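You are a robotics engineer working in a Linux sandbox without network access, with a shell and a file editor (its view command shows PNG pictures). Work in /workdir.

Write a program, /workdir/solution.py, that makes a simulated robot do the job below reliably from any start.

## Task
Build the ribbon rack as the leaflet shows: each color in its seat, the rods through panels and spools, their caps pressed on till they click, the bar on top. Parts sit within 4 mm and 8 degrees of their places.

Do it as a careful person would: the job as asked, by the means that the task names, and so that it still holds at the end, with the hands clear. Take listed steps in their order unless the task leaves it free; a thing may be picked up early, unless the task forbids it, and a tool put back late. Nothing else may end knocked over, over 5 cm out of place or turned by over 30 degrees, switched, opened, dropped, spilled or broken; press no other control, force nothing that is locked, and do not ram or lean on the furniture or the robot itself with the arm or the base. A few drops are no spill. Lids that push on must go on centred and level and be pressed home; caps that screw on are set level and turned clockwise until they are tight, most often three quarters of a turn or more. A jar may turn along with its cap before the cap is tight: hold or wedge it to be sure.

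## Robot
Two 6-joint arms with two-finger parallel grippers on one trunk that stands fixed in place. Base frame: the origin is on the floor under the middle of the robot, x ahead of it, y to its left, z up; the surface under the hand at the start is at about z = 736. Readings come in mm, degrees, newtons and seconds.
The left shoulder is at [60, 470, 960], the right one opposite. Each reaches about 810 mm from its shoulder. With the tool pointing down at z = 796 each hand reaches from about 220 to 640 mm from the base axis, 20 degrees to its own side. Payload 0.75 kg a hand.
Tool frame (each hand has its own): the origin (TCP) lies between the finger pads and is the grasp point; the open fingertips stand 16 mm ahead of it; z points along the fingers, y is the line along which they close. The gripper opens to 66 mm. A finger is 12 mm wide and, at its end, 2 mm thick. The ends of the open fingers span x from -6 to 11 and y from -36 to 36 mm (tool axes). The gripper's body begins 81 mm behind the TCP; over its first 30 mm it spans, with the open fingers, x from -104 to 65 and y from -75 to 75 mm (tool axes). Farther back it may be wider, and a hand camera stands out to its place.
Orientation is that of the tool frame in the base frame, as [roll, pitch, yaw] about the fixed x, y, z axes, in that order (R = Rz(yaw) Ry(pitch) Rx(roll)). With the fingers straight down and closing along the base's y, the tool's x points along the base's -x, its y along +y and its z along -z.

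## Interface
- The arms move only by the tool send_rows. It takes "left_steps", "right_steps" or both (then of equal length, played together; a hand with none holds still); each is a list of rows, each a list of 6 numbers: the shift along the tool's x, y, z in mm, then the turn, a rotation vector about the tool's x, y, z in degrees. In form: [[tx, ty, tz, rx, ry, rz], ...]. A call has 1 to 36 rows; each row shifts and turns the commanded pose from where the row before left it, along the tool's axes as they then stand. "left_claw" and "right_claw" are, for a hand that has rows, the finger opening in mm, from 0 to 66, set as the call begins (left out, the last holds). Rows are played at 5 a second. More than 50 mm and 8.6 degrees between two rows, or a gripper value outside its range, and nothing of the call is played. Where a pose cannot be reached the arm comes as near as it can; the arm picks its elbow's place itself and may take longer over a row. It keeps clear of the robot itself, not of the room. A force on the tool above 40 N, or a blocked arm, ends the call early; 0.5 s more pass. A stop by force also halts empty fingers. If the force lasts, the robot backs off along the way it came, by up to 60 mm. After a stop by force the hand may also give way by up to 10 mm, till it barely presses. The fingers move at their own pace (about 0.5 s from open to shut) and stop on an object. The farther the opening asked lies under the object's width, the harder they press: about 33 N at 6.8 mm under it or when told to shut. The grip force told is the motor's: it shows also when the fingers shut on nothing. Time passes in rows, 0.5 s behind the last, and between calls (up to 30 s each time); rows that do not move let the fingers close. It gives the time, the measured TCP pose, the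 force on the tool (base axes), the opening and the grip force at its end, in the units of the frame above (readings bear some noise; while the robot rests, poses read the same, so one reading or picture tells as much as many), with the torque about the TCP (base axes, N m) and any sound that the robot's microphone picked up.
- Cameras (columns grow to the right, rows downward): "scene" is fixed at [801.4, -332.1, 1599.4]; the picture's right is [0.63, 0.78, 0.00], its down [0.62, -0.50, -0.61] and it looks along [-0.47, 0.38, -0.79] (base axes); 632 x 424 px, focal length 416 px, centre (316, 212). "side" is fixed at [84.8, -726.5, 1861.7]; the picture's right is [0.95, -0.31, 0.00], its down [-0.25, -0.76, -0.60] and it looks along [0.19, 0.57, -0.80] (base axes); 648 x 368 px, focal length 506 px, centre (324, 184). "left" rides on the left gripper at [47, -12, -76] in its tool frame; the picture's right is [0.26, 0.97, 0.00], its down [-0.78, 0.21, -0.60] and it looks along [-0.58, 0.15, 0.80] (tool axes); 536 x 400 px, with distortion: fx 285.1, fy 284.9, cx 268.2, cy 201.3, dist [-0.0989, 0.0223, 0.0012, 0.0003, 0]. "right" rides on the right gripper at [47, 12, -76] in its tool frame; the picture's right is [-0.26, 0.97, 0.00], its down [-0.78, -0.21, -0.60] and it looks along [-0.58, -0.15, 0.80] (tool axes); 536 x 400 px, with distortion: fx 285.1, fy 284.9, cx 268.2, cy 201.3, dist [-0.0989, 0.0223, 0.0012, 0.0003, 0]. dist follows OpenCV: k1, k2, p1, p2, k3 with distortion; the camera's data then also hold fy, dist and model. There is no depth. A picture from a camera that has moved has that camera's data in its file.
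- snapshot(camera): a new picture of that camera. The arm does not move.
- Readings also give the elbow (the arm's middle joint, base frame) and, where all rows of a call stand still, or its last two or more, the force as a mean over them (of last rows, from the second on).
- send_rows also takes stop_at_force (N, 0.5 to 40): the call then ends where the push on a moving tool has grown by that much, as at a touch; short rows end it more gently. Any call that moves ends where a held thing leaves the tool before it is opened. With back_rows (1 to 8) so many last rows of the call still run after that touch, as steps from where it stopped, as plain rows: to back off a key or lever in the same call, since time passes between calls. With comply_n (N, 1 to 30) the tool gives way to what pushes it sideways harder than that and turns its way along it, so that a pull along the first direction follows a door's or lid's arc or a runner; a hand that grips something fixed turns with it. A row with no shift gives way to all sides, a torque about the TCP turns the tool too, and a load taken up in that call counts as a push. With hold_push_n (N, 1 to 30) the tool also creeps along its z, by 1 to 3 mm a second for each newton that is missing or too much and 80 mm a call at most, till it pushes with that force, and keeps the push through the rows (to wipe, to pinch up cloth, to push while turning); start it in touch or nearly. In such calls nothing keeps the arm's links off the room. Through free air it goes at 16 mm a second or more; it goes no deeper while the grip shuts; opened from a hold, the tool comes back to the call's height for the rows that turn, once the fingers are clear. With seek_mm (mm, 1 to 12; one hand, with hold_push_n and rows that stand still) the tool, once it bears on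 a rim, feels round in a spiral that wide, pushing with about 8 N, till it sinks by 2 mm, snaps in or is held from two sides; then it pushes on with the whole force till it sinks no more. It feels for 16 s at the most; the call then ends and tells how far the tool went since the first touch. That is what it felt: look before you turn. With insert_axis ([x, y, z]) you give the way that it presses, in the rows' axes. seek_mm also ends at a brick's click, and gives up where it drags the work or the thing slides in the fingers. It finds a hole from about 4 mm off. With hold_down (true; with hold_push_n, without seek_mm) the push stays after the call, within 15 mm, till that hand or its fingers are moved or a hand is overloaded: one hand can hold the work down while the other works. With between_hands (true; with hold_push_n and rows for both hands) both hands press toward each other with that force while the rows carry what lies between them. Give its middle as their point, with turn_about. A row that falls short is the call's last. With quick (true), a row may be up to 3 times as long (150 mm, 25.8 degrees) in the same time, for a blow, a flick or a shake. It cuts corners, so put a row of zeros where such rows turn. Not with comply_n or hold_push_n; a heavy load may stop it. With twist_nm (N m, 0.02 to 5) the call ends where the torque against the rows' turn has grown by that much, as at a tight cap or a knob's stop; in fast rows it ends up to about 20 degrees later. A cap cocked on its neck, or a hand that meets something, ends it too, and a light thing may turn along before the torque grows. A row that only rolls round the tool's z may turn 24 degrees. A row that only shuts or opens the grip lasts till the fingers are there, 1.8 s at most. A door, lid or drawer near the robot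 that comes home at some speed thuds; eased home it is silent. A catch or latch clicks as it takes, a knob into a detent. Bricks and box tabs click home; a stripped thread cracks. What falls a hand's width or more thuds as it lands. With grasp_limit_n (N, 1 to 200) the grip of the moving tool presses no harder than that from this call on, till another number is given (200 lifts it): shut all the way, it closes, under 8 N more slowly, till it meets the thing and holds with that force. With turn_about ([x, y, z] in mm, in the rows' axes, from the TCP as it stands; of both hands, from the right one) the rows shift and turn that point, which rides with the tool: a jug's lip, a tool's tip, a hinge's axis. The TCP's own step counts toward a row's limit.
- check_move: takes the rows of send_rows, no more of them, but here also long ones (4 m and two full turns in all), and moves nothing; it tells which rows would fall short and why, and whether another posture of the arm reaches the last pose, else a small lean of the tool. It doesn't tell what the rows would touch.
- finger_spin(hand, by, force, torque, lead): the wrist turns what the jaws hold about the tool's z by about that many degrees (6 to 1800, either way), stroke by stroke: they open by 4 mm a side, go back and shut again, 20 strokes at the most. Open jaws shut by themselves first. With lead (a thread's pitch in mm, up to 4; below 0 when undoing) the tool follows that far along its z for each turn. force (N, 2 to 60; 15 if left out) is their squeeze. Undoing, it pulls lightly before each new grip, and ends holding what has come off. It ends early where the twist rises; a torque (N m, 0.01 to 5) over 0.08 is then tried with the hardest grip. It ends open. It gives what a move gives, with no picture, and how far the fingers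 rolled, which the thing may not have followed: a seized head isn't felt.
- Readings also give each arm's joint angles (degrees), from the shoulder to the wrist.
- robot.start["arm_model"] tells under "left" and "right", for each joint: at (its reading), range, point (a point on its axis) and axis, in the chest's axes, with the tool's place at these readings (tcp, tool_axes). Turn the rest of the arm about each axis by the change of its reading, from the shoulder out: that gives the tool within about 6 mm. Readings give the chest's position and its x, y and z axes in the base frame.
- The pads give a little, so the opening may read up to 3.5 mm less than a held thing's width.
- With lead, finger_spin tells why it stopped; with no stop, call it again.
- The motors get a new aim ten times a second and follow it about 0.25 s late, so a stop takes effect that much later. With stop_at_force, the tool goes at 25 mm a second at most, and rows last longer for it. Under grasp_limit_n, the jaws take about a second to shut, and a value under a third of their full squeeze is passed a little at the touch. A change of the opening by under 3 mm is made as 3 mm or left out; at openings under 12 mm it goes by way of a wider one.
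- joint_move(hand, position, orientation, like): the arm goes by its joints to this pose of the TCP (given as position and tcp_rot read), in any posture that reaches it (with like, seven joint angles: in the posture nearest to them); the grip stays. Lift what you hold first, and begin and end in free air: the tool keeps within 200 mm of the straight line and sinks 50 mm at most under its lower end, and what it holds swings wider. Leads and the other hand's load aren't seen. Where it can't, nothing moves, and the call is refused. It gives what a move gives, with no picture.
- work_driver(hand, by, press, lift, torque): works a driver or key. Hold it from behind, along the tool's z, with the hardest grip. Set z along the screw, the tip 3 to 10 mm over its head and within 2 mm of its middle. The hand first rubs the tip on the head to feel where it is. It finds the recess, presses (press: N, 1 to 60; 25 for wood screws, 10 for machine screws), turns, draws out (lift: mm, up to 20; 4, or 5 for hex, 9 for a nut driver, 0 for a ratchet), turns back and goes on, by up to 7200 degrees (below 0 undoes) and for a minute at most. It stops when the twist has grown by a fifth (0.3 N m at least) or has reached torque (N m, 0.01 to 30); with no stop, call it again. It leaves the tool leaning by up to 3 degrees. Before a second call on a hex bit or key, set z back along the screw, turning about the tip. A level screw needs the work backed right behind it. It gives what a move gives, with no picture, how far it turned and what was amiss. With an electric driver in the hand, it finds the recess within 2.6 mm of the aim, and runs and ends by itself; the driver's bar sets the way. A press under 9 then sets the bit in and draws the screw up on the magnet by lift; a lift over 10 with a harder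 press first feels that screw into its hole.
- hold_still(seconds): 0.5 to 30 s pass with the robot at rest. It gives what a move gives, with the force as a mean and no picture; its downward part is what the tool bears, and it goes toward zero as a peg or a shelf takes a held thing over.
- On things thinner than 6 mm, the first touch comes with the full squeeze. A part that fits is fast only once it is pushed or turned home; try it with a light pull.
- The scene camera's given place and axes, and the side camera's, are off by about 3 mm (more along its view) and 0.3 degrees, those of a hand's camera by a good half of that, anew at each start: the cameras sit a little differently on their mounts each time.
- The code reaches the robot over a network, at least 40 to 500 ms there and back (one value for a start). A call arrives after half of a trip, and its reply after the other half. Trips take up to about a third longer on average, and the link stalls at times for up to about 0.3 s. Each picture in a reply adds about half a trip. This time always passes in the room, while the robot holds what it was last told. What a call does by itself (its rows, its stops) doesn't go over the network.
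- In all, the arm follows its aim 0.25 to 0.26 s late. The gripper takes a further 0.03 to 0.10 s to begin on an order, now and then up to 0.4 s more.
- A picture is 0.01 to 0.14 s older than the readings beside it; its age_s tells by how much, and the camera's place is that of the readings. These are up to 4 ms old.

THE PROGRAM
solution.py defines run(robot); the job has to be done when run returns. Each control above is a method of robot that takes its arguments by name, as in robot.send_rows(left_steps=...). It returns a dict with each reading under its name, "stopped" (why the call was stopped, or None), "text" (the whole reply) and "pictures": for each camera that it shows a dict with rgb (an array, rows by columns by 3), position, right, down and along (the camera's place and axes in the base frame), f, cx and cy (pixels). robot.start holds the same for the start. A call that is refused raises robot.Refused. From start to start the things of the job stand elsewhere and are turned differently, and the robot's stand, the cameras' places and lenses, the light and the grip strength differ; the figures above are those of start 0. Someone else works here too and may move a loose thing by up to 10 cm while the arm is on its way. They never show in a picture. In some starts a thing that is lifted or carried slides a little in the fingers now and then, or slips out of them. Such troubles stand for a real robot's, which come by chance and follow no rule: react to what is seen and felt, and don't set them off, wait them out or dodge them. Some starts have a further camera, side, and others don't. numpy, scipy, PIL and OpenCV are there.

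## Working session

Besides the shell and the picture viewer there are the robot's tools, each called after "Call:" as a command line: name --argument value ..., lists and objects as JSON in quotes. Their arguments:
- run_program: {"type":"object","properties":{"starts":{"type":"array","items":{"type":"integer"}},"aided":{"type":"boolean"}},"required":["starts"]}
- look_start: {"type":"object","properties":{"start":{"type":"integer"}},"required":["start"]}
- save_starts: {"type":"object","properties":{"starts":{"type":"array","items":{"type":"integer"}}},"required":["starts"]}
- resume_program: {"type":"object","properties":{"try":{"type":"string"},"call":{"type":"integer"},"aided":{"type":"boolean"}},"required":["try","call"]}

Start 0 reads:
t: 0.0
left_position: [275.9, 88.3, 1069.2]
left_tcp_rot: [178.8, -0.7, 179.8]
left_ft_force: [0.2, -0.5, 1.4]
left_wrist_torque: [-0.01, 0.0, 0.0]
left_gripper_width: 65.9
left_grip_force: 0.0
left_joint angles: [60.5, 17.3, 0.0, 65.1, 0.1, 99.1, 60.3]
left_elbow: [132.0, 343.1, 1229.0]
right_position: [331.2, -119.3, 1009.0]
right_tcp_rot: [-178.9, -0.9, -179.7]
right_ft_force: [-0.4, 0.9, 0.5]
right_wrist_torque: [-0.01, -0.04, 0.0]
right_gripper_width: 65.9
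right_grip_force: 0.0
right_joint angles: [52.3, 17.9, 0.0, 75.7, 0.1, 87.9, 51.9]
right_elbow: [150.9, -352.2, 1227.1]
chest position: [-0.1, -0.0, 959.8]
chest axes: [[1.0, 0.0003, 0.0], [-0.0003, 1.0, 0.0], [0.0, 0.0, 1.0]]
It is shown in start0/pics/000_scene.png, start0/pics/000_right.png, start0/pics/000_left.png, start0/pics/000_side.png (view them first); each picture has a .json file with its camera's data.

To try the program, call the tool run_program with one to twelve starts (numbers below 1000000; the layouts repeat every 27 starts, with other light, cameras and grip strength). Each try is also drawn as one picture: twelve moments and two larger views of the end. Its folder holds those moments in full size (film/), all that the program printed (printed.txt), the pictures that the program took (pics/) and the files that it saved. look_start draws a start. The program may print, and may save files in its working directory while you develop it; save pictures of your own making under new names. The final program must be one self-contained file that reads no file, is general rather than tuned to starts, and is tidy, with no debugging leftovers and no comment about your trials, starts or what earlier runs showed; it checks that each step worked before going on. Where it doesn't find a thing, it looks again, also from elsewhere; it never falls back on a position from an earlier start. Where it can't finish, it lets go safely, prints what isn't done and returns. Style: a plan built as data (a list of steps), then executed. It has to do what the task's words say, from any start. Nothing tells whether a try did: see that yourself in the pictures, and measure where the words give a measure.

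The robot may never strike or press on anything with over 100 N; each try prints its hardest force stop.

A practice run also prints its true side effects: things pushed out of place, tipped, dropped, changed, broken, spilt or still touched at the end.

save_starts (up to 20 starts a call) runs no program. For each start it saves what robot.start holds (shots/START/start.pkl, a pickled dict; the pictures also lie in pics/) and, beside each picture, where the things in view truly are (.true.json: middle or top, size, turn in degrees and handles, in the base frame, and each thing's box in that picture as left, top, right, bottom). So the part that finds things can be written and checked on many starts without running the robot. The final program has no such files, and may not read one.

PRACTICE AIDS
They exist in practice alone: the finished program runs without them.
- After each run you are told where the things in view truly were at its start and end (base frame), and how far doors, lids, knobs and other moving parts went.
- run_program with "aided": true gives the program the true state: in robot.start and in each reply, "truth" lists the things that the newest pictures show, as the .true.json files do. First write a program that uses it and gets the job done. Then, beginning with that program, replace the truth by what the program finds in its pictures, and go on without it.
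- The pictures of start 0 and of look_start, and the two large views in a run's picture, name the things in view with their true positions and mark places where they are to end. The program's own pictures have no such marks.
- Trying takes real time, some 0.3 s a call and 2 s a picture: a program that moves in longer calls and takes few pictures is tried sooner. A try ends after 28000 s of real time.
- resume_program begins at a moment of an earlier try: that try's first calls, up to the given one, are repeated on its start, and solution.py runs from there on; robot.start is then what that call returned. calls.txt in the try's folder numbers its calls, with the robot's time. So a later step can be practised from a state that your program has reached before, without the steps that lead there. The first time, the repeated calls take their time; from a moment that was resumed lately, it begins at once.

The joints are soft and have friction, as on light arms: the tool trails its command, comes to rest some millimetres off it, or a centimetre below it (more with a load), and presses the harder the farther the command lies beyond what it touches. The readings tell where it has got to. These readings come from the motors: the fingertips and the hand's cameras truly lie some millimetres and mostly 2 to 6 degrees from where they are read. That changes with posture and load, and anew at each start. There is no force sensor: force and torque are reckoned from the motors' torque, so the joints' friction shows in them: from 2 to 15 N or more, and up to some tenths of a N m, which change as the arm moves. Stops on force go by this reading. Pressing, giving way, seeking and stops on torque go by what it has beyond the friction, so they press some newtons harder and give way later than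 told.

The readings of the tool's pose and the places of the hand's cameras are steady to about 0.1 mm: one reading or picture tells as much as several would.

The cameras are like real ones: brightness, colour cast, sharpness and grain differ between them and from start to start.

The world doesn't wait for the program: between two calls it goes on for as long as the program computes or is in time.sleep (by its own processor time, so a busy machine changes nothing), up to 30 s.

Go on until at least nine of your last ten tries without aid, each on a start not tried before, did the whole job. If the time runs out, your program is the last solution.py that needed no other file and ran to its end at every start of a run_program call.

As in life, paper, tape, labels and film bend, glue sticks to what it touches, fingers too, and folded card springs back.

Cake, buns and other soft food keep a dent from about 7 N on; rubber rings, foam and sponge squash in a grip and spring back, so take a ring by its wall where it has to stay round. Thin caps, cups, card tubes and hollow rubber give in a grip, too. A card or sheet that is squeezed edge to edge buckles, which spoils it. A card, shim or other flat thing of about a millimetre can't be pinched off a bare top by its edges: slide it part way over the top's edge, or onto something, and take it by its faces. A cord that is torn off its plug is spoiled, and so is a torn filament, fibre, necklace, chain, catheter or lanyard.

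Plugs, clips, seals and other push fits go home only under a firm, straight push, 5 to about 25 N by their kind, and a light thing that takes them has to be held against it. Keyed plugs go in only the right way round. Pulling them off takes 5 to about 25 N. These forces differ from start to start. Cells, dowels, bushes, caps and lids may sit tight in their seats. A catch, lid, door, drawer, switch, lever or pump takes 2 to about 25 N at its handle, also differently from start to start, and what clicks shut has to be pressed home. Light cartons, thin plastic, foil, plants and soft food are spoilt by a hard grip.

```bash
cd /workdir && ls -laR . | head -50 && for f in start0/pics/*.json; do echo $f; cat $f; echo; done; nproc; free -g; python3 -V
```

```text
.:
total 16
drwxr-xr-x  4 agent agent 4096 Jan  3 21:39 .
drwxr-xr-x 22 root  root  4096 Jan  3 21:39 ..
drwxr-xr-x  2 agent agent 4096 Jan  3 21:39 pics
drwxr-xr-x  3 agent agent 4096 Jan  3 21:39 start0

./pics:
total 8
drwxr-xr-x 2 agent agent 4096 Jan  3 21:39 .
drwxr-xr-x 4 agent agent 4096 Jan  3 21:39 ..

./start0:
total 12
drwxr-xr-x 3 agent agent 4096 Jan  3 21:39 .
drwxr-xr-x 4 agent agent 4096 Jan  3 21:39 ..
drwxr-xr-x 2 agent agent 4096 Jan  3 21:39 pics

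./start0/pics:
total 1424
drwxr-xr-x 2 agent agent   4096 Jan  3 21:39 .
drwxr-xr-x 3 agent agent   4096 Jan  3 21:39 ..
-rw-r--r-- 1 agent agent    272 Jan  1  1970 000_left.json
-rw-r--r-- 1 agent agent 314442 Jan  1  1970 000_left.png
-rw-r--r-- 1 agent agent    277 Jan  1  1970 000_right.json
-rw-r--r-- 1 agent agent 281863 Jan  1  1970 000_right.png
-rw-r--r-- 1 agent agent    196 Jan  1  1970 000_scene.json
-rw-r--r-- 1 agent agent 452252 Jan  1  1970 000_scene.png
-rw-r--r-- 1 agent agent    193 Jan  1  1970 000_side.json
-rw-r--r-- 1 agent agent 377635 Jan  1  1970 000_side.png
start0/pics/000_left.json
{"position": [229.9, 73.3, 1144.6], "right": [-0.2529, 0.9672, 0.0221], "down": [0.7837, 0.1913, 0.591], "along": [0.5675, 0.1667, -0.8064], "f": 285.1, "cx": 268.2, "cy": 201.3, "fy": 284.9, "dist": [-0.0989, 0.0223, 0.0012, 0.0003, 0], "model": "radial", "age_s": 0.044}
start0/pics/000_right.json
{"position": [283.1, -106.7, 1085.3], "right": [0.2507, 0.9678, -0.0231], "down": [0.7862, -0.1896, 0.5881], "along": [0.5647, -0.1656, -0.8085], "f": 285.1, "cx": 268.2, "cy": 201.3, "fy": 284.9, "dist": [-0.0989, 0.0223, 0.0012, 0.0003, 0], "model": "radial", "age_s": 0.041}
start0/pics/000_scene.json
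{"position": [801.4, -332.1, 1599.4], "right": [0.6301, 0.7765, 0.0], "down": [0.6152, -0.4992, -0.6101], "along": [-0.4738, 0.3845, -0.7923], "f": 416.3, "cx": 316.0, "cy": 212.0, "age_s": 0.022}
start0/pics/000_side.json
{"position": [84.8, -726.5, 1861.7], "right": [0.95, -0.3121, 0.0], "down": [-0.249, -0.7579, -0.6029], "along": [0.1882, 0.5728, -0.7978], "f": 505.5, "cx": 324.0, "cy": 184.0, "age_s": 0.022}
2
               total        used        free      shared  buff/cache   available
Mem:               3           0           3           0           0           3
Swap:              0           0           0
Python 3.13.15
```

View /workdir/start0/pics/000_scene.png

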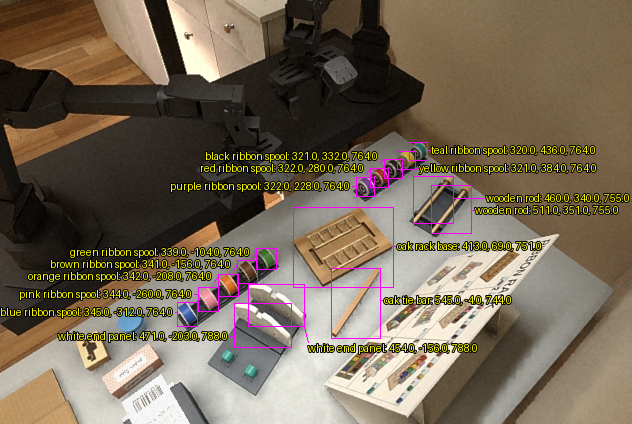

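View /workdir/start0/pics/000_right.png

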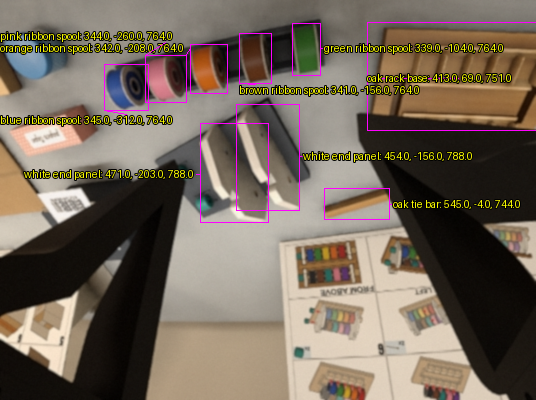

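View /workdir/start0/pics/000_left.png

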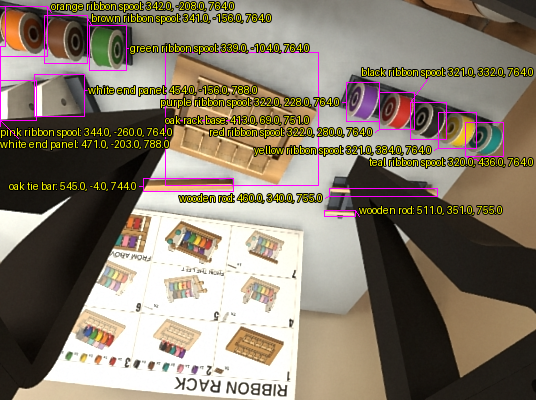

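View /workdir/start0/pics/000_side.png

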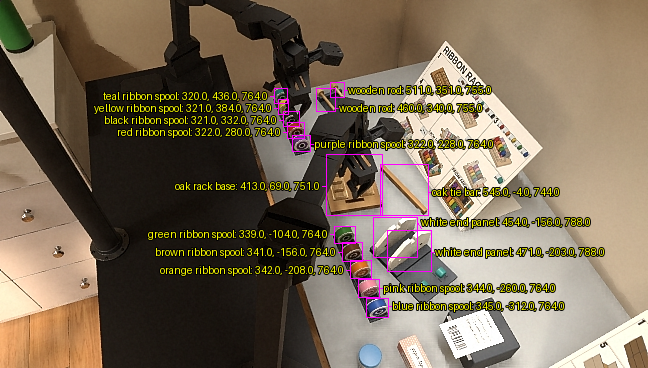

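Call:
save_starts --starts '[0,1,2,3,4,5,6,7,8,9,10,11,12,13,14,15,16,17,18,19]'

```text
shots/0: start.pkl, pics/000_scene.true.json, pics/000_right.true.json, pics/000_left.true.json, pics/000_side.true.json
shots/1: start.pkl, pics/000_scene.true.json, pics/000_right.true.json, pics/000_left.true.json, pics/000_side.true.json
shots/2: start.pkl, pics/000_scene.true.json, pics/000_right.true.json, pics/000_left.true.json, pics/000_side.true.json
shots/3: start.pkl, pics/000_scene.true.json, pics/000_right.true.json, pics/000_left.true.json, pics/000_side.true.json
shots/4: start.pkl, pics/000_scene.true.json, pics/000_right.true.json, pics/000_left.true.json, pics/000_side.true.json
shots/5: start.pkl, pics/000_scene.true.json, pics/000_right.true.json, pics/000_left.true.json, pics/000_side.true.json
shots/6: start.pkl, pics/000_scene.true.json, pics/000_right.true.json, pics/000_left.true.json, pics/000_side.true.json
shots/7: start.pkl, pics/000_scene.true.json, pics/000_right.true.json, pics/000_left.true.json, pics/000_side.true.json
shots/8: start.pkl, pics/000_scene.true.json, pics/000_right.true.json, pics/000_left.true.json, pics/000_side.true.json
shots/9: start.pkl, pics/000_scene.true.json, pics/000_right.true.json, pics/000_left.true.json, pics/000_side.true.json
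shots/10: start.pkl, pics/000_scene.true.json, pics/000_right.true.json, pics/000_left.true.json, pics/000_side.true.json
shots/11: start.pkl, pics/000_scene.true.json, pics/000_right.true.json, pics/000_left.true.json, pics/000_side.true.json
shots/12: start.pkl, pics/000_scene.true.json, pics/000_right.true.json, pics/000_left.true.json, pics/000_side.true.json
shots/13: start.pkl, pics/000_scene.true.json, pics/000_right.true.json, pics/000_left.true.json, pics/000_side.true.json
shots/14: start.pkl, pics/000_scene.true.json, pics/000_right.true.json, pics/000_left.true.json, pics/000_side.true.json
shots/15: start.pkl, pics/000_scene.true.json, pics/000_right.true.json, pics/000_left.true.json, pics/000_side.true.json
shots/16: start.pkl, pics/000_scene.true.json, pics/000_right.true.json, pics/000_left.true.json, pics/000_side.true.json
shots/17: start.pkl, pics/000_scene.true.json, pics/000_right.true.json, pics/000_left.true.json, pics/000_side.true.json
shots/18: start.pkl, pics/000_scene.true.json, pics/000_right.true.json, pics/000_left.true.json, pics/000_side.true.json
shots/19: start.pkl, pics/000_scene.true.json, pics/000_right.true.json, pics/000_left.true.json, pics/000_side.true.json
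```

Call:
save_starts --starts '[20,21,22,23,24,25,26,27,28,29,30,31,32,33,34,35,36,37,38,39]'

```text
shots/20: start.pkl, pics/000_scene.true.json, pics/000_right.true.json, pics/000_left.true.json, pics/000_side.true.json
shots/21: start.pkl, pics/000_scene.true.json, pics/000_right.true.json, pics/000_left.true.json, pics/000_side.true.json
shots/22: start.pkl, pics/000_scene.true.json, pics/000_right.true.json, pics/000_left.true.json, pics/000_side.true.json
shots/23: start.pkl, pics/000_scene.true.json, pics/000_right.true.json, pics/000_left.true.json, pics/000_side.true.json
shots/24: start.pkl, pics/000_scene.true.json, pics/000_right.true.json, pics/000_left.true.json, pics/000_side.true.json
shots/25: start.pkl, pics/000_scene.true.json, pics/000_right.true.json, pics/000_left.true.json, pics/000_side.true.json
shots/26: start.pkl, pics/000_scene.true.json, pics/000_right.true.json, pics/000_left.true.json, pics/000_side.true.json
shots/27: start.pkl, pics/000_scene.true.json, pics/000_right.true.json, pics/000_left.true.json, pics/000_side.true.json
shots/28: start.pkl, pics/000_scene.true.json, pics/000_right.true.json, pics/000_left.true.json, pics/000_side.true.json
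shots/29: start.pkl, pics/000_scene.true.json, pics/000_right.true.json, pics/000_left.true.json, pics/000_side.true.json
shots/30: start.pkl, pics/000_scene.true.json, pics/000_right.true.json, pics/000_left.true.json, pics/000_side.true.json
shots/31: start.pkl, pics/000_scene.true.json, pics/000_right.true.json, pics/000_left.true.json, pics/000_side.true.json
shots/32: start.pkl, pics/000_scene.true.json, pics/000_right.true.json, pics/000_left.true.json, pics/000_side.true.json
shots/33: start.pkl, pics/000_scene.true.json, pics/000_right.true.json, pics/000_left.true.json, pics/000_side.true.json
shots/34: start.pkl, pics/000_scene.true.json, pics/000_right.true.json, pics/000_left.true.json, pics/000_side.true.json
shots/35: start.pkl, pics/000_scene.true.json, pics/000_right.true.json, pics/000_left.true.json, pics/000_side.true.json
shots/36: start.pkl, pics/000_scene.true.json, pics/000_right.true.json, pics/000_left.true.json, pics/000_side.true.json
shots/37: start.pkl, pics/000_scene.true.json, pics/000_right.true.json, pics/000_left.true.json, pics/000_side.true.json
shots/38: start.pkl, pics/000_scene.true.json, pics/000_right.true.json, pics/000_left.true.json, pics/000_side.true.json
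shots/39: start.pkl, pics/000_scene.true.json, pics/000_right.true.json, pics/000_left.true.json, pics/000_side.true.json
```

```bash
cd /workdir && ls shots/0 shots/0/pics && cat shots/0/pics/000_scene.true.json | head -150; python3 -c "
import pickle
s=pickle.load(open('shots/0/start.pkl','rb'))
for k,v in s.items():
    if k=='pictures':
        for c,p in v.items(): print(c,{a:(b.shape if a=='rgb' else b) for a,b in p.items()})
    else: print(k,v)
"; pip list 2>/dev/null
```

```text
shots/0:
pics
start.pkl

shots/0/pics:
000_left.json
000_left.png
000_left.true.json
000_right.json
000_right.png
000_right.true.json
000_scene.json
000_scene.png
000_scene.true.json
000_side.json
000_side.png
000_side.true.json
{"time_s": 0.0, "things": [{"name": "oak rack base", "centre": [413.0, 69.0, 751.0], "size": [200.0, 140.0, 32.0], "yaw": -98.0, "tilt": 0, "foot_top_z": [735.0, 767.0], "box": [293, 207, 393, 287]}, {"name": "red ribbon spool", "centre": [322.0, 280.0, 764.0], "size": [46.0, 46.0, 22.0], "yaw": -179.0, "tilt": 90, "foot_top_z": [741.0, 788.0], "box": [370, 168, 388, 187]}, {"name": "orange ribbon spool", "centre": [342.0, -208.0, 764.0], "size": [46.0, 46.0, 22.0], "yaw": -178.0, "tilt": 90, "foot_top_z": [741.0, 788.0], "box": [218, 274, 238, 296]}, {"name": "yellow ribbon spool", "centre": [321.0, 384.0, 764.0], "size": [46.0, 46.0, 22.0], "yaw": -179.0, "tilt": 90, "foot_top_z": [741.0, 788.0], "box": [397, 151, 415, 169]}, {"name": "green ribbon spool", "centre": [339.0, -104.0, 764.0], "size": [46.0, 46.0, 22.0], "yaw": -178.0, "tilt": 90, "foot_top_z": [741.0, 788.0], "box": [256, 248, 276, 269]}, {"name": "blue ribbon spool", "centre": [345.0, -312.0, 764.0], "size": [46.0, 46.0, 22.0], "yaw": -178.0, "tilt": 90, "foot_top_z": [741.0, 788.0], "box": [177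, 302, 197, 326]}, {"name": "purple ribbon spool", "centre": [322.0, 228.0, 764.0], "size": [46.0, 46.0, 22.0], "yaw": -179.0, "tilt": 90, "foot_top_z": [741.0, 788.0], "box": [356, 177, 374, 196]}, {"name": "pink ribbon spool", "centre": [344.0, -260.0, 764.0], "size": [46.0, 46.0, 22.0], "yaw": -178.0, "tilt": 90, "foot_top_z": [741.0, 788.0], "box": [198, 287, 218, 311]}, {"name": "teal ribbon spool", "centre": [320.0, 436.0, 764.0], "size": [46.0, 46.0, 22.0], "yaw": -179.0, "tilt": 90, "foot_top_z": [741.0, 788.0], "box": [409, 142, 427, 160]}, {"name": "brown ribbon spool", "centre": [341.0, -156.0, 764.0], "size": [46.0, 46.0, 22.0], "yaw": -178.0, "tilt": 90, "foot_top_z": [741.0, 788.0], "box": [237, 260, 257, 283]}, {"name": "black ribbon spool", "centre": [321.0, 332.0, 764.0], "size": [46.0, 46.0, 22.0], "yaw": -179.0, "tilt": 90, "foot_top_z": [741.0, 788.0], "box": [384, 159, 402, 178]}, {"name": "white end panel", "centre": [454.0, -156.0, 788.0], "size": [10.0, 132.0, 96.0], "yaw": -70.0, "tilt": 0, "foot_top_z": [740.0, 835.0], "box": [248, 284, 304, 326]}, {"name": "white end panel", "centre": [471.0, -203.0, 788.0], "size": [10.0, 132.0, 96.0], "yaw": -70.0, "tilt": 0, "foot_top_z": [740.0, 835.0], "box": [234, 303, 291, 347]}, {"name": "wooden rod", "centre": [460.0, 340.0, 755.0], "size": [22.0, 22.0, 190.0], "yaw": -168.0, "tilt": 90, "foot_top_z": [743.0, 768.0], "box": [413, 176, 453, 223]}, {"name": "wooden rod", "centre": [511.0, 351.0, 755.0], "size": [22.0, 22.0, 190.0], "yaw": -168.0, "tilt": 90, "foot_top_z": [743.0, 768.0], "box": [431, 185, 471, 233]}, {"name": "oak tie bar", "centre": [545.0, -4.0, 744.0], "size": [188.0, 12.0, 18.0], "yaw": -74.0, "tilt": 0, "foot_top_z": [735.0, 753.0], "box": [331, 268, 380, 338]}]}stopped None
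text t: 0.0
left_position: [275.9, 88.3, 1069.2]
left_tcp_rot: [178.8, -0.7, 179.8]
left_ft_force: [0.2, -0.5, 1.4]
left_wrist_torque: [-0.01, 0.0, 0.0]
left_gripper_width: 65.9
left_grip_force: 0.0
left_joint angles: [60.5, 17.3, 0.0, 65.1, 0.1, 99.1, 60.3]
left_elbow: [132.0, 343.1, 1229.0]
right_position: [331.2, -119.3, 1009.0]
right_tcp_rot: [-178.9, -0.9, -179.7]
right_ft_force: [-0.4, 0.9, 0.5]
right_wrist_torque: [-0.01, -0.04, 0.0]
right_gripper_width: 65.9
right_grip_force: 0.0
right_joint angles: [52.3, 17.9, 0.0, 75.7, 0.1, 87.9, 51.9]
right_elbow: [150.9, -352.2, 1227.1]
chest position: [-0.1, -0.0, 959.8]
chest axes: [[1.0, 0.0003, 0.0], [-0.0003, 1.0, 0.0], [0.0, 0.0, 1.0]]
t 0.0
left_position [275.9, 88.3, 1069.2]
left_tcp_rot [178.8, -0.7, 179.8]
left_ft_force [0.2, -0.5, 1.4]
left_wrist_torque [-0.01, 0.0, 0.0]
left_gripper_width 65.9
left_grip_force 0.0
left_joint angles [60.5, 17.3, 0.0, 65.1, 0.1, 99.1, 60.3]
left_elbow [132.0, 343.1, 1229.0]
right_position [331.2, -119.3, 1009.0]
right_tcp_rot [-178.9, -0.9, -179.7]
right_ft_force [-0.4, 0.9, 0.5]
right_wrist_torque [-0.01, -0.04, 0.0]
right_gripper_width 65.9
right_grip_force 0.0
right_joint angles [52.3, 17.9, 0.0, 75.7, 0.1, 87.9, 51.9]
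right_elbow [150.9, -352.2, 1227.1]
chest position [-0.1, -0.0, 959.8]
chest axes [[1.0, 0.0003, 0.0], [-0.0003, 1.0, 0.0], [0.0, 0.0, 1.0]]
scene {'position': array([ 801.4, -332.1, 1599.4]), 'right': array([0.6301, 0.7765, 0.    ]), 'down': array([ 0.6152, -0.4992, -0.6101]), 'along': array([-0.4738,  0.3845, -0.7923]), 'f': 416.3, 'cx': 316.0, 'cy': 212.0, 'age_s': 0.022, 'rgb': (424, 632, 3)}
right {'position': array([ 283.1, -106.7, 1085.3]), 'right': array([ 0.2507,  0.9678, -0.0231]), 'down': array([ 0.7862, -0.1896,  0.5881]), 'along': array([ 0.5647, -0.1656, -0.8085]), 'f': 285.1, 'cx': 268.2, 'cy': 201.3, 'fy': 284.9, 'dist': array([-0.0989,  0.0223,  0.0012,  0.0003,  0.    ]), 'model': 'radial', 'age_s': 0.041, 'rgb': (400, 536, 3)}
left {'position': array([ 229.9,   73.3, 1144.6]), 'right': array([-0.2529,  0.9672,  0.0221]), 'down': array([0.7837, 0.1913, 0.591 ]), 'along': array([ 0.5675,  0.1667, -0.8064]), 'f': 285.1, 'cx': 268.2, 'cy': 201.3, 'fy': 284.9, 'dist': array([-0.0989,  0.0223,  0.0012,  0.0003,  0.    ]), 'model': 'radial', 'age_s': 0.044, 'rgb': (400, 536, 3)}
side {'position': array([  84.8, -726.5, 1861.7]), 'right': array([ 0.95  , -0.3121,  0.    ]), 'down': array([-0.249 , -0.7579, -0.6029]), 'along': array([ 0.1882,  0.5728, -0.7978]), 'f': 505.5, 'cx': 324.0, 'cy': 184.0, 'age_s': 0.022, 'rgb': (368, 648, 3)}
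arm_model {'left': {'at': [60.5, 17.26, 0.0, 65.06, 0.09, 99.05, 60.27], 'range': [[-175.0, 175.0], [-104.0, 70.0], [0.0, 0.0], [2.0, 178.0], [-175.0, 175.0], [-105.0, 126.0], [-175.0, 175.0]], 'point': [[60.0, 470.0, -48.0], [60.0, 470.0, 0.0], [60.0, 470.0, 0.0], [131.8, 343.0, 268.8], [229.5, 170.5, 295.5], [278.3, 84.3, 308.9], [276.9, 86.4, 204.2]], 'axis': [[0.0, 0.0, -1.0], [0.8703, 0.4925, 0.0], [0.0, 0.0, 0.0], [0.8703, 0.4925, 0.0], [-0.4881, 0.8625, -0.1336], [0.8704, 0.4923, -0.0015], [0.0131, -0.0202, 0.9997]], 'slides': [False, False, False, False, False, False, False], 'tcp': [275.7, 88.3, 109.2], 'tool_axes': [[-0.9999, 0.0032, 0.0124], [0.0035, 0.9998, 0.0201], [-0.0123, 0.0202, -0.9997]]}, 'right': {'at': [52.25, 17.88, 0.0, 75.67, 0.07, 87.93, 51.9], 'range': [[-175.0, 175.0], [-104.0, 70.0], [0.0, 0.0], [2.0, 178.0], [-175.0, 175.0], [-105.0, 126.0], [-175.0, 175.0]], 'point': [[60.0, -470.0, -48.1], [60.0, -470.0, 0.0], [60.0, -470.0, 0.0], [151.1, -352.3, 267.2], [273.3, -194.5, 254.8], [334.4, -115.6, 248.6], [332.6, -117.6, 143.9]], 'axis': [[0.0, 0.0, 1.0], [-0.7907, 0.6122, 0.0], [0.0, 0.0, 0.0], [-0.7907, 0.6122, 0.0], [0.611, 0.7892, -0.062], [-0.7907, 0.6122, 0.0012], [-0.0168, -0.0197, -0.9997]], 'slides': [False, False, False, False, False, False, False], 'tcp': [331.1, -119.5, 48.9], 'tool_axes': [[-0.9999, -0.0051, 0.0161], [-0.0054, 0.9998, -0.0196], [-0.016, -0.0197, -0.9997]]}}
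```

```bash
cd /workdir && python3 -c "
import numpy, scipy, cv2, PIL; print(numpy.__version__, scipy.__version__, cv2.__version__, PIL.__version__)
"; python3 -c "help('modules')" 2>/dev/null | tr -s ' \n' ' ' | head -c 4000; which gcc g++ cc clang; 
python3 - <<'E'
import json,pickle
for s in range(28):
    T={}
    L=[]
    for c in ['scene','side','left','right']:
        try: d=json.load(open(f'shots/{s}/pics/000_{c}.true.json'))
        except: continue
        for t in d['things']:
            k=(t['name'],tuple(t['centre']))
            if k not in T: T[k]=t
    st=pickle.load(open(f'shots/{s}/start.pkl','rb'))
    print('==',s,list(st['pictures']),st['pictures']['scene']['position'],st['pictures']['scene']['rgb'].shape,st['pictures']['scene']['f'],st['pictures']['left']['rgb'].shape,st['pictures']['left']['f'],st['chest position'],len(T))
    sp=sorted([t for t in T.values() if 'spool' in t['name']],key=lambda t:t['centre'][1])
    print('  ',' '.join(f"{t['name'].split()[0]}({t['centre'][0]:.0f},{t['centre'][1]:.0f})" for t in sp), sp[0]['size'], sp[0]['centre'][2])
    print('  ',' '.join(f"{t['name'].split()[-1]}({t['centre'][0]:.0f},{t['centre'][1]:.0f},{t['centre'][2]:.0f};{t['yaw']:.0f})" for t in T.values() if 'spool' not in t['name']))
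E
```

```text
2.3.5 1.16.1 4.12.0 12.3.0
 Please wait a moment while I gather a list of all available modules... OpenGL _stat fcntl readline PIL _statistics filecmp reprlib __future__ _string fileinput resource __hello__ _strptime fnmatch rlcompleter __phello__ _struct fractions robot_link _abc _suggestions fsspec runpy _aix_support _symtable ftplib sched _android_support _sysconfig functools scipy _apple_support _sysconfigdata__linux_x86_64-linux-gnu gc secrets _ast _testbuffer genericpath select _asyncio _testcapi getopt selectors _bisect _testclinic getpass shelve _blake2 _testclinic_limited gettext shlex _bz2 _testexternalinspection glfw shutil _codecs _testimportmultiple glob signal _codecs_cn _testinternalcapi graphlib site _codecs_hk _testlimitedcapi grp smtplib _codecs_iso2022 _testmultiphase gzip socket _codecs_jp _testsinglephase hashlib socketserver _codecs_kr _thread heapq sqlite3 _codecs_tw _threading_local hmac sre_compile _collections _tokenize html sre_constants _collections_abc _tracemalloc http sre_parse _colorize _typing idlelib ssl _compat_pickle _uuid imaplib stat _compression _warnings importlib statistics _contextvars _weakref importlib_resources string _csv _weakrefset inspect stringprep _ctypes _xxtestfuzz io struct _ctypes_test _zoneinfo ipaddress subprocess _curses abc itertools symtable _curses_panel absl json sys _datetime antigravity keyword sysconfig _dbm argparse linecache syslog _decimal array locale tabnanny _elementtree ast logging tarfile _functools asyncio lzma tempfile _gdbm atexit mailbox termios _hashlib base64 marshal test _heapq bdb math textwrap _imp binascii mimetypes this _interpchannels bisect mmap threading _interpqueues builtins modulefinder time _interpreters bz2 mujoco timeit _io cProfile multiprocessing tkinter _ios_support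 calendar netrc token _json cmath ntpath tokenize _locale cmd nturl2path tomllib _lsprof code numbers trace _lzma codecs numpy traceback _markupbase codeop opcode tracemalloc _md5 collections operator tty _multibytecodec colorsys optparse turtle _multiprocessing compileall os turtledemo _opcode concurrent pathlib types _opcode_metadata configparser pdb typing _operator contextlib pickle typing_extensions _osx_support contextvars pickletools unicodedata _pickle copy pkgutil unittest _posixshmem copyreg platform urllib _posixsubprocess csv plistlib uuid _py_abc ctypes poplib venv _pydatetime curses posix warnings _pydecimal cv2 posixpath wave _pyio dataclasses pprint weakref _pylong datetime profile webbrowser _pyrepl dbm pstats wsgiref _queue decimal pty xml _random difflib pwd xmlrpc _sha1 dis py_compile xxlimited _sha2 doctest pyclbr xxlimited_35 _sha3 email pydoc xxsubtype _signal encodings pydoc_data zipapp _sitebuiltins ensurepip pyexpat zipfile _socket enum queue zipimport _sqlite3 errno quopri zipp _sre etils random zlib _ssl faulthandler re zoneinfo Enter any module name to get more help. Or, type "modules spam" to search for modules whose name or summary contain the string "spam". == 0 ['scene', 'right', 'left', 'side'] [ 801.4 -332.1 1599.4] (424, 632, 3) 416.3 (400, 536, 3) 285.1 [-0.1, -0.0, 959.8] 16
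   blue(345,-312) pink(344,-260) orange(342,-208) brown(341,-156) green(339,-104) purple(322,228) red(322,280) black(321,332) yellow(321,384) teal(320,436) [46.0, 46.0, 22.0] 764.0
   base(413,69,751;-98) panel(454,-156,788;-70) panel(471,-203,788;-70) rod(460,340,755;-168) rod(511,351,755;-168) bar(545,-4,744;-74)
== 1 ['scene', 'right', 'left', 'side'] [ 535.8 -549.9 1563.3] (424, 632, 3) 434.9 (400, 536, 3) 285.1 [0.0, 0.0, 960.0] 16
   blue(390,-326) pink(393,-275) orange(396,-223) brown(399,-171) green(402,-119) purple(309,68) red(292,117) black(275,167) yellow(257,216) teal(240,265) [46.0, 46.0, 22.0] 779.0
   base(467,47,766;-80) panel(539,-122,802;-58) panel(565,-164,802;-58) rod(393,336,770;-158) rod(441,355,770;-158) bar(587,130,759;-95)
== 2 ['scene', 'right', 'left', 'side'] [ 301.3 -733.1 1401.2] (424, 632, 3) 510.8 (400, 536, 3) 285.1 [0.0, -0.0, 959.9] 16
   blue(372,-347) pink(379,-296) orange(386,-244) brown(393,-193) green(400,-141) purple(359,52) red(350,103) black(341,155) yellow(332,206) teal(323,257) [46.0, 46.0, 22.0] 777.0
   base(515,-17,764;-85) panel(534,-181,801;-92) panel(532,-231,801;-92) rod(502,255,768;-170) rod(554,264,768;-170) bar(640,-64,757;-102)
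== 3 ['scene', 'right', 'left', 'side'] [ 824.7 -745.4 1500.4] (424, 632, 3) 582.5 (400, 536, 3) 285.1 [-0.0, -0.0, 960.0] 16
   blue(320,-58) pink(323,-6) orange(327,46) brown(330,97) green(334,149) purple(266,278) red(256,329) black(246,380) yellow(236,431) teal(226,482) [46.0, 46.0, 22.0] 762.0
   base(381,440,749;-81) panel(534,63,785;-107) panel(520,15,785;-107) rod(489,472,753;-176) rod(541,476,753;-176) bar(498,232,742;-85)
== 4 ['scene', 'right', 'left', 'side'] [  386.6 -1041.2  1565.5] (424, 632, 3) 582.5 (400, 536, 3) 285.1 [-0.1, -0.2, 959.8] 16
   blue(361,-346) pink(350,-295) orange(339,-245) brown(328,-194) green(318,-143) purple(293,118) red(289,170) black(285,222) yellow(280,273) teal(276,325) [46.0, 46.0, 22.0] 766.0
   base(459,25,753;117) panel(543,-212,789;-112) panel(524,-258,789;-112) rod(426,287,757;-171) rod(477,295,757;-171) bar(593,72,746;-80)
== 5 ['scene', 'right', 'left', 'side'] [ 191.1 -601.2 1463.6] (424, 632, 3) 532.5 (400, 536, 3) 285.1 [0.2, 0.0, 960.2] 16
   blue(355,-242) pink(345,-191) orange(335,-140) brown(325,-89) green(315,-38) purple(328,65) red(318,116) black(309,167) yellow(300,219) teal(291,270) [46.0, 46.0, 22.0] 773.0
   base(462,98,760;-76) panel(491,-119,796;-59) panel(517,-163,796;-59) rod(522,369,764;-163) rod(572,384,764;-163) bar(589,151,753;-79)
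== 6 ['scene', 'right', 'left', 'side'] [ 182.  -625.8 1363.1] (424, 632, 3) 582.5 (400, 536, 3) 285.1 [-0.1, -0.2, 960.0] 16
   blue(363,-146) pink(354,-95) orange(345,-43) brown(336,8) green(327,59) purple(408,291) red(407,343) black(407,395) yellow(407,447) teal(406,499) [46.0, 46.0, 22.0] 770.0
   base(468,133,757;-72) panel(565,-45,793;-78) panel(576,-93,793;-78) rod(494,402,761;-165) rod(545,415,761;-165) bar(596,215,750;-82)
== 7 ['scene', 'right', 'left', 'side'] [ 385.2 -845.9 1611.9] (424, 632, 3) 582.5 (400, 536, 3) 285.1 [0.0, 0.0, 960.1] 16
   blue(356,-153) pink(343,-103) orange(330,-52) brown(316,-2) green(303,48) purple(331,335) red(318,385) black(305,436) yellow(292,486) teal(278,536) [46.0, 46.0, 22.0] 775.0
   base(439,207,762;-86) panel(499,-4,799;-87) panel(502,-54,799;-87) rod(494,465,766;-162) rod(543,481,766;-162) bar(619,178,755;-67)
== 8 ['scene', 'right', 'left', 'side'] [ 334.3 -577.5 1589.2] (424, 632, 3) 479.6 (400, 536, 3) 285.1 [-0.0, 0.0, 960.0] 16
   blue(325,-309) pink(317,-258) orange(308,-207) brown(300,-155) green(291,-104) purple(284,118) red(284,170) black(283,222) yellow(283,274) teal(283,326) [46.0, 46.0, 22.0] 766.0
   base(428,153,753;-81) panel(452,-77,789;-80) panel(461,-127,789;-80) rod(517,337,757;-174) rod(568,342,757;-174) bar(590,-48,746;97)
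== 9 ['scene', 'right', 'left', 'side'] [   52.1 -1069.9  2105.3] (424, 632, 3) 582.5 (400, 536, 3) 285.1 [0.1, 0.2, 960.0] 16
   blue(407,-282) pink(396,-231) orange(386,-180) brown(375,-130) green(365,-79) purple(289,180) red(285,232) black(281,284) yellow(277,336) teal(273,388) [46.0, 46.0, 22.0] 777.0
   base(464,89,764;-80) panel(503,-165,801;-47) panel(537,-201,801;-47) rod(458,354,768;152) rod(504,329,768;152) bar(613,45,757;94)
== 10 ['scene', 'right', 'left', 'side'] [ -49.6 -635.6 1896.2] (424, 632, 3) 582.5 (400, 536, 3) 285.1 [0.0, 0.0, 960.1] 16
   blue(403,-321) pink(390,-271) orange(378,-220) brown(365,-170) green(353,-119) purple(331,33) red(324,85) black(318,136) yellow(311,188) teal(304,240) [46.0, 46.0, 22.0] 765.0
   base(448,37,752;-85) panel(524,-220,789;-80) panel(533,-269,789;-80) rod(473,269,756;-156) rod(521,289,756;-156) bar(637,30,745;93)
== 11 ['scene', 'right', 'left', 'side'] [ 222.3 -627.4 1475.9] (424, 632, 3) 489.6 (400, 536, 3) 285.1 [-0.1, 0.1, 959.9] 16
   blue(371,-245) pink(368,-193) orange(366,-141) brown(363,-89) green(360,-37) purple(358,213) red(340,262) black(323,311) yellow(305,360) teal(287,409) [46.0, 46.0, 22.0] 777.0
   base(506,61,764;-83) panel(497,-121,800;-65) panel(518,-167,800;-65) rod(509,300,768;-153) rod(555,323,768;-153) bar(651,129,757;-70)
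== 12 ['scene', 'right', 'left', 'side'] [ 821.  -697.2 1415.2] (424, 632, 3) 507.3 (400, 536, 3) 285.1 [0.1, 0.0, 960.1] 16
   blue(391,-369) pink(377,-318) orange(364,-268) brown(350,-218) green(336,-168) purple(310,125) red(295,174) black(280,224) yellow(265,274) teal(250,324) [46.0, 46.0, 22.0] 761.0
   base(473,-7,748;92) panel(527,-165,784;-86) panel(530,-214,784;-86) rod(462,281,752;-136) rod(499,317,752;-136) bar(614,-50,741;94)
== 13 ['scene', 'right', 'left', 'side'] [ 811.5 -213.9 1667.1] (424, 632, 3) 452.0 (400, 536, 3) 285.1 [-0.1, 0.0, 960.0] 16
   blue(331,-332) pink(321,-281) orange(311,-230) brown(301,-179) green(291,-128) purple(297,165) red(295,217) black(293,268) yellow(291,320) teal(289,372) [46.0, 46.0, 22.0] 779.0
   base(467,44,766;109) panel(470,-183,802;-97) panel(464,-233,802;-97) rod(483,328,770;161) rod(532,311,770;161) bar(602,96,759;-84)
== 14 ['scene', 'right', 'left', 'side'] [ 805.2 -294.3 1567.6] (424, 632, 3) 468.4 (400, 536, 3) 285.1 [0.1, 0.0, 960.0] 16
   blue(335,-116) pink(320,-67) orange(306,-17) brown(291,33) green(276,83) purple(325,245) red(320,297) black(316,349) yellow(312,400) teal(308,452) [46.0, 46.0, 22.0] 762.0
   base(452,121,749;-86) panel(515,-84,786;-57) panel(542,-126,786;-57) rod(441,350,753;-151) rod(486,375,753;-151) bar(576,145,742;-77)
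== 15 ['scene', 'right', 'left', 'side'] [ 541.9 -682.  1378.6] (424, 632, 3) 503.9 (400, 536, 3) 285.1 [0.2, -0.1, 960.0] 16
   blue(351,-237) pink(345,-185) orange(339,-134) brown(333,-82) green(327,-30) purple(282,93) red(272,145) black(262,196) yellow(253,247) teal(243,298) [46.0, 46.0, 22.0] 761.0
   base(470,35,748;-90) panel(535,-152,784;-84) panel(540,-201,784;-84) rod(437,283,752;-163) rod(487,298,752;-163) bar(364,308,741;102)
== 16 ['scene', 'right', 'left', 'side'] [ 346.1 -672.6 1474.1] (424, 632, 3) 493.9 (400, 536, 3) 285.1 [0.1, -0.0, 960.0] 16
   blue(397,-210) pink(377,-162) orange(357,-115) brown(336,-67) green(316,-19) purple(277,182) red(267,233) black(257,284) yellow(247,335) teal(237,386) [46.0, 46.0, 22.0] 774.0
   base(465,114,761;13) panel(510,-129,798;-58) panel(537,-171,798;-58) rod(471,374,765;-167) rod(522,386,765;-167) bar(592,156,754;-78)
== 17 ['scene', 'right', 'left', 'side'] [ 804.7 -342.  1526.9] (424, 632, 3) 400.3 (400, 536, 3) 285.1 [-0.1, -0.2, 960.1] 16
   blue(337,-226) pink(331,-175) orange(325,-123) brown(319,-71) green(313,-20) purple(310,209) red(306,261) black(302,313) yellow(298,365) teal(294,417) [46.0, 46.0, 22.0] 762.0
   base(454,90,749;-81) panel(533,-70,786;-80) panel(542,-119,786;-80) rod(486,341,753;-158) rod(534,361,753;-158) bar(575,135,742;88)
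== 18 ['scene', 'right', 'left', 'side'] [ 625.1 -473.3 1531.8] (424, 632, 3) 438.4 (400, 536, 3) 285.1 [0.0, -0.0, 959.9] 16
   blue(339,-169) pink(335,-117) orange(331,-66) brown(328,-14) green(324,38) purple(292,95) red(293,147) black(294,199) yellow(294,251) teal(295,303) [46.0, 46.0, 22.0] 765.0
   base(458,93,752;-81) panel(465,-116,789;-96) panel(460,-166,789;-96) rod(480,355,756;-173) rod(531,362,756;-173) bar(580,-33,745;-89)
== 19 ['scene', 'right', 'left', 'side'] [-254.3  433.9 1344.4] (424, 632, 3) 582.5 (400, 536, 3) 285.1 [-0.0, 0.0, 960.0] 16
   blue(389,-307) pink(378,-256) orange(367,-206) brown(356,-155) green(345,-104) purple(314,17) red(322,68) black(330,120) yellow(338,171) teal(346,222) [46.0, 46.0, 22.0] 766.0
   base(520,26,753;-83) panel(574,-175,790;-88) panel(576,-225,790;-88) rod(478,267,757;-170) rod(529,277,757;-170) bar(438,-200,746;95)
== 20 ['scene', 'right', 'left', 'side'] [ 773.7  404.  1654.2] (424, 632, 3) 462.9 (400, 536, 3) 285.1 [-0.1, -0.1, 960.0] 16
   blue(325,-353) pink(318,-301) orange(312,-249) brown(305,-198) green(299,-146) purple(283,116) red(280,168) black(277,220) yellow(274,272) teal(271,324) [46.0, 46.0, 22.0] 776.0
   base(424,30,763;-88) panel(483,-126,799;-83) panel(489,-175,799;-83) rod(496,266,767;-179) rod(548,267,767;-179) bar(606,-26,756;-84)
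== 21 ['scene', 'right', 'left', 'side'] [ 676.9  654.4 1526.4] (424, 632, 3) 433.5 (400, 536, 3) 285.1 [0.1, 0.1, 960.1] 16
   blue(426,-281) pink(420,-229) orange(413,-178) brown(406,-126) green(400,-74) purple(301,21) red(293,72) black(285,123) yellow(277,175) teal(269,226) [46.0, 46.0, 22.0] 772.0
   base(509,64,759;-81) panel(538,-107,795;-60) panel(564,-151,795;-60) rod(501,366,763;-175) rod(553,371,763;-175) bar(386,274,752;-117)
== 22 ['scene', 'right', 'left', 'side'] [ 230.7  630.3 1567.6] (424, 632, 3) 414.5 (400, 536, 3) 285.1 [-0.0, 0.0, 960.0] 16
   blue(342,-297) pink(335,-245) orange(328,-194) brown(320,-142) green(313,-91) purple(278,74) red(281,126) black(283,178) yellow(286,229) teal(288,281) [46.0, 46.0, 22.0] 776.0
   base(438,82,763;-82) panel(449,-105,800;-67) panel(469,-151,800;-67) rod(406,360,767;152) rod(452,336,767;152) bar(613,110,756;89)
== 23 ['scene', 'right', 'left', 'side'] [ 117.9 -687.9 1928. ] (424, 632, 3) 582.5 (400, 536, 3) 285.1 [0.0, -0.2, 959.9] 16
   blue(308,-396) pink(306,-344) orange(304,-292) brown(302,-240) green(300,-188) purple(378,109) red(363,159) black(349,209) yellow(334,259) teal(320,309) [46.0, 46.0, 22.0] 768.0
   base(427,-42,755;94) panel(426,-231,791;-77) panel(437,-280,791;-77) rod(481,252,759;177) rod(533,250,759;177) bar(591,-12,748;97)
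== 24 ['scene', 'right', 'left', 'side'] [ 912.6 -314.9 1490.4] (424, 632, 3) 449.9 (400, 536, 3) 285.1 [0.1, -0.2, 959.9] 16
   blue(402,-149) pink(390,-99) orange(377,-48) brown(365,2) green(353,53) purple(276,184) red(275,236) black(274,288) yellow(273,340) teal(272,392) [46.0, 46.0, 22.0] 764.0
   base(487,132,751;-93) panel(493,-46,788;-60) panel(518,-89,788;-60) rod(564,407,755;-154) rod(610,430,755;-154) bar(371,385,744;86)
== 25 ['scene', 'right', 'left', 'side'] [  106.5 -1379.7  1742.4] (424, 632, 3) 582.5 (400, 536, 3) 285.1 [0.1, -0.0, 960.0] 16
   blue(321,-356) pink(321,-304) orange(322,-252) brown(323,-200) green(323,-148) purple(363,172) red(358,224) black(354,276) yellow(350,328) teal(346,380) [46.0, 46.0, 22.0] 769.0
   base(440,20,756;-99) panel(455,-152,793;-80) panel(464,-202,793;-80) rod(492,299,760;-166) rod(543,312,760;-166) bar(612,-73,749;102)
== 26 ['scene', 'right', 'left', 'side'] [ 704.1 -463.6 1662.6] (424, 632, 3) 426.3 (400, 536, 3) 285.1 [0.1, -0.1, 959.9] 16
   blue(297,-228) pink(302,-176) orange(308,-124) brown(313,-72) green(318,-21) purple(279,84) red(281,136) black(284,188) yellow(286,240) teal(288,292) [46.0, 46.0, 22.0] 770.0
   base(485,-38,757;-80) panel(498,-202,793;-75) panel(511,-250,793;-75) rod(477,235,761;-155) rod(524,257,761;-155) bar(588,-18,750;-88)
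== 27 ['scene', 'right', 'left', 'side'] [ 280.7 -868.9 1382.3] (424, 632, 3) 501.1 (400, 536, 3) 285.1 [-0.0, -0.1, 960.0] 16
   blue(347,-462) pink(345,-410) orange(343,-358) brown(342,-306) green(340,-254) purple(324,78) red(323,129) black(323,181) yellow(322,233) teal(322,285) [46.0, 46.0, 22.0] 772.0
   base(415,-81,759;-98) panel(455,-306,795;-70) panel(473,-353,795;-70) rod(462,190,763;-168) rod(513,200,763;-168) bar(546,-155,752;-74)which: no gcc in (/usr/local/sbin:/usr/local/bin:/usr/sbin:/usr/bin:/sbin:/bin)
which: no g++ in (/usr/local/sbin:/usr/local/bin:/usr/sbin:/usr/bin:/sbin:/bin)
which: no cc in (/usr/local/sbin:/usr/local/bin:/usr/sbin:/usr/bin:/sbin:/bin)
which: no clang in (/usr/local/sbin:/usr/local/bin:/usr/sbin:/usr/bin:/sbin:/bin)
```

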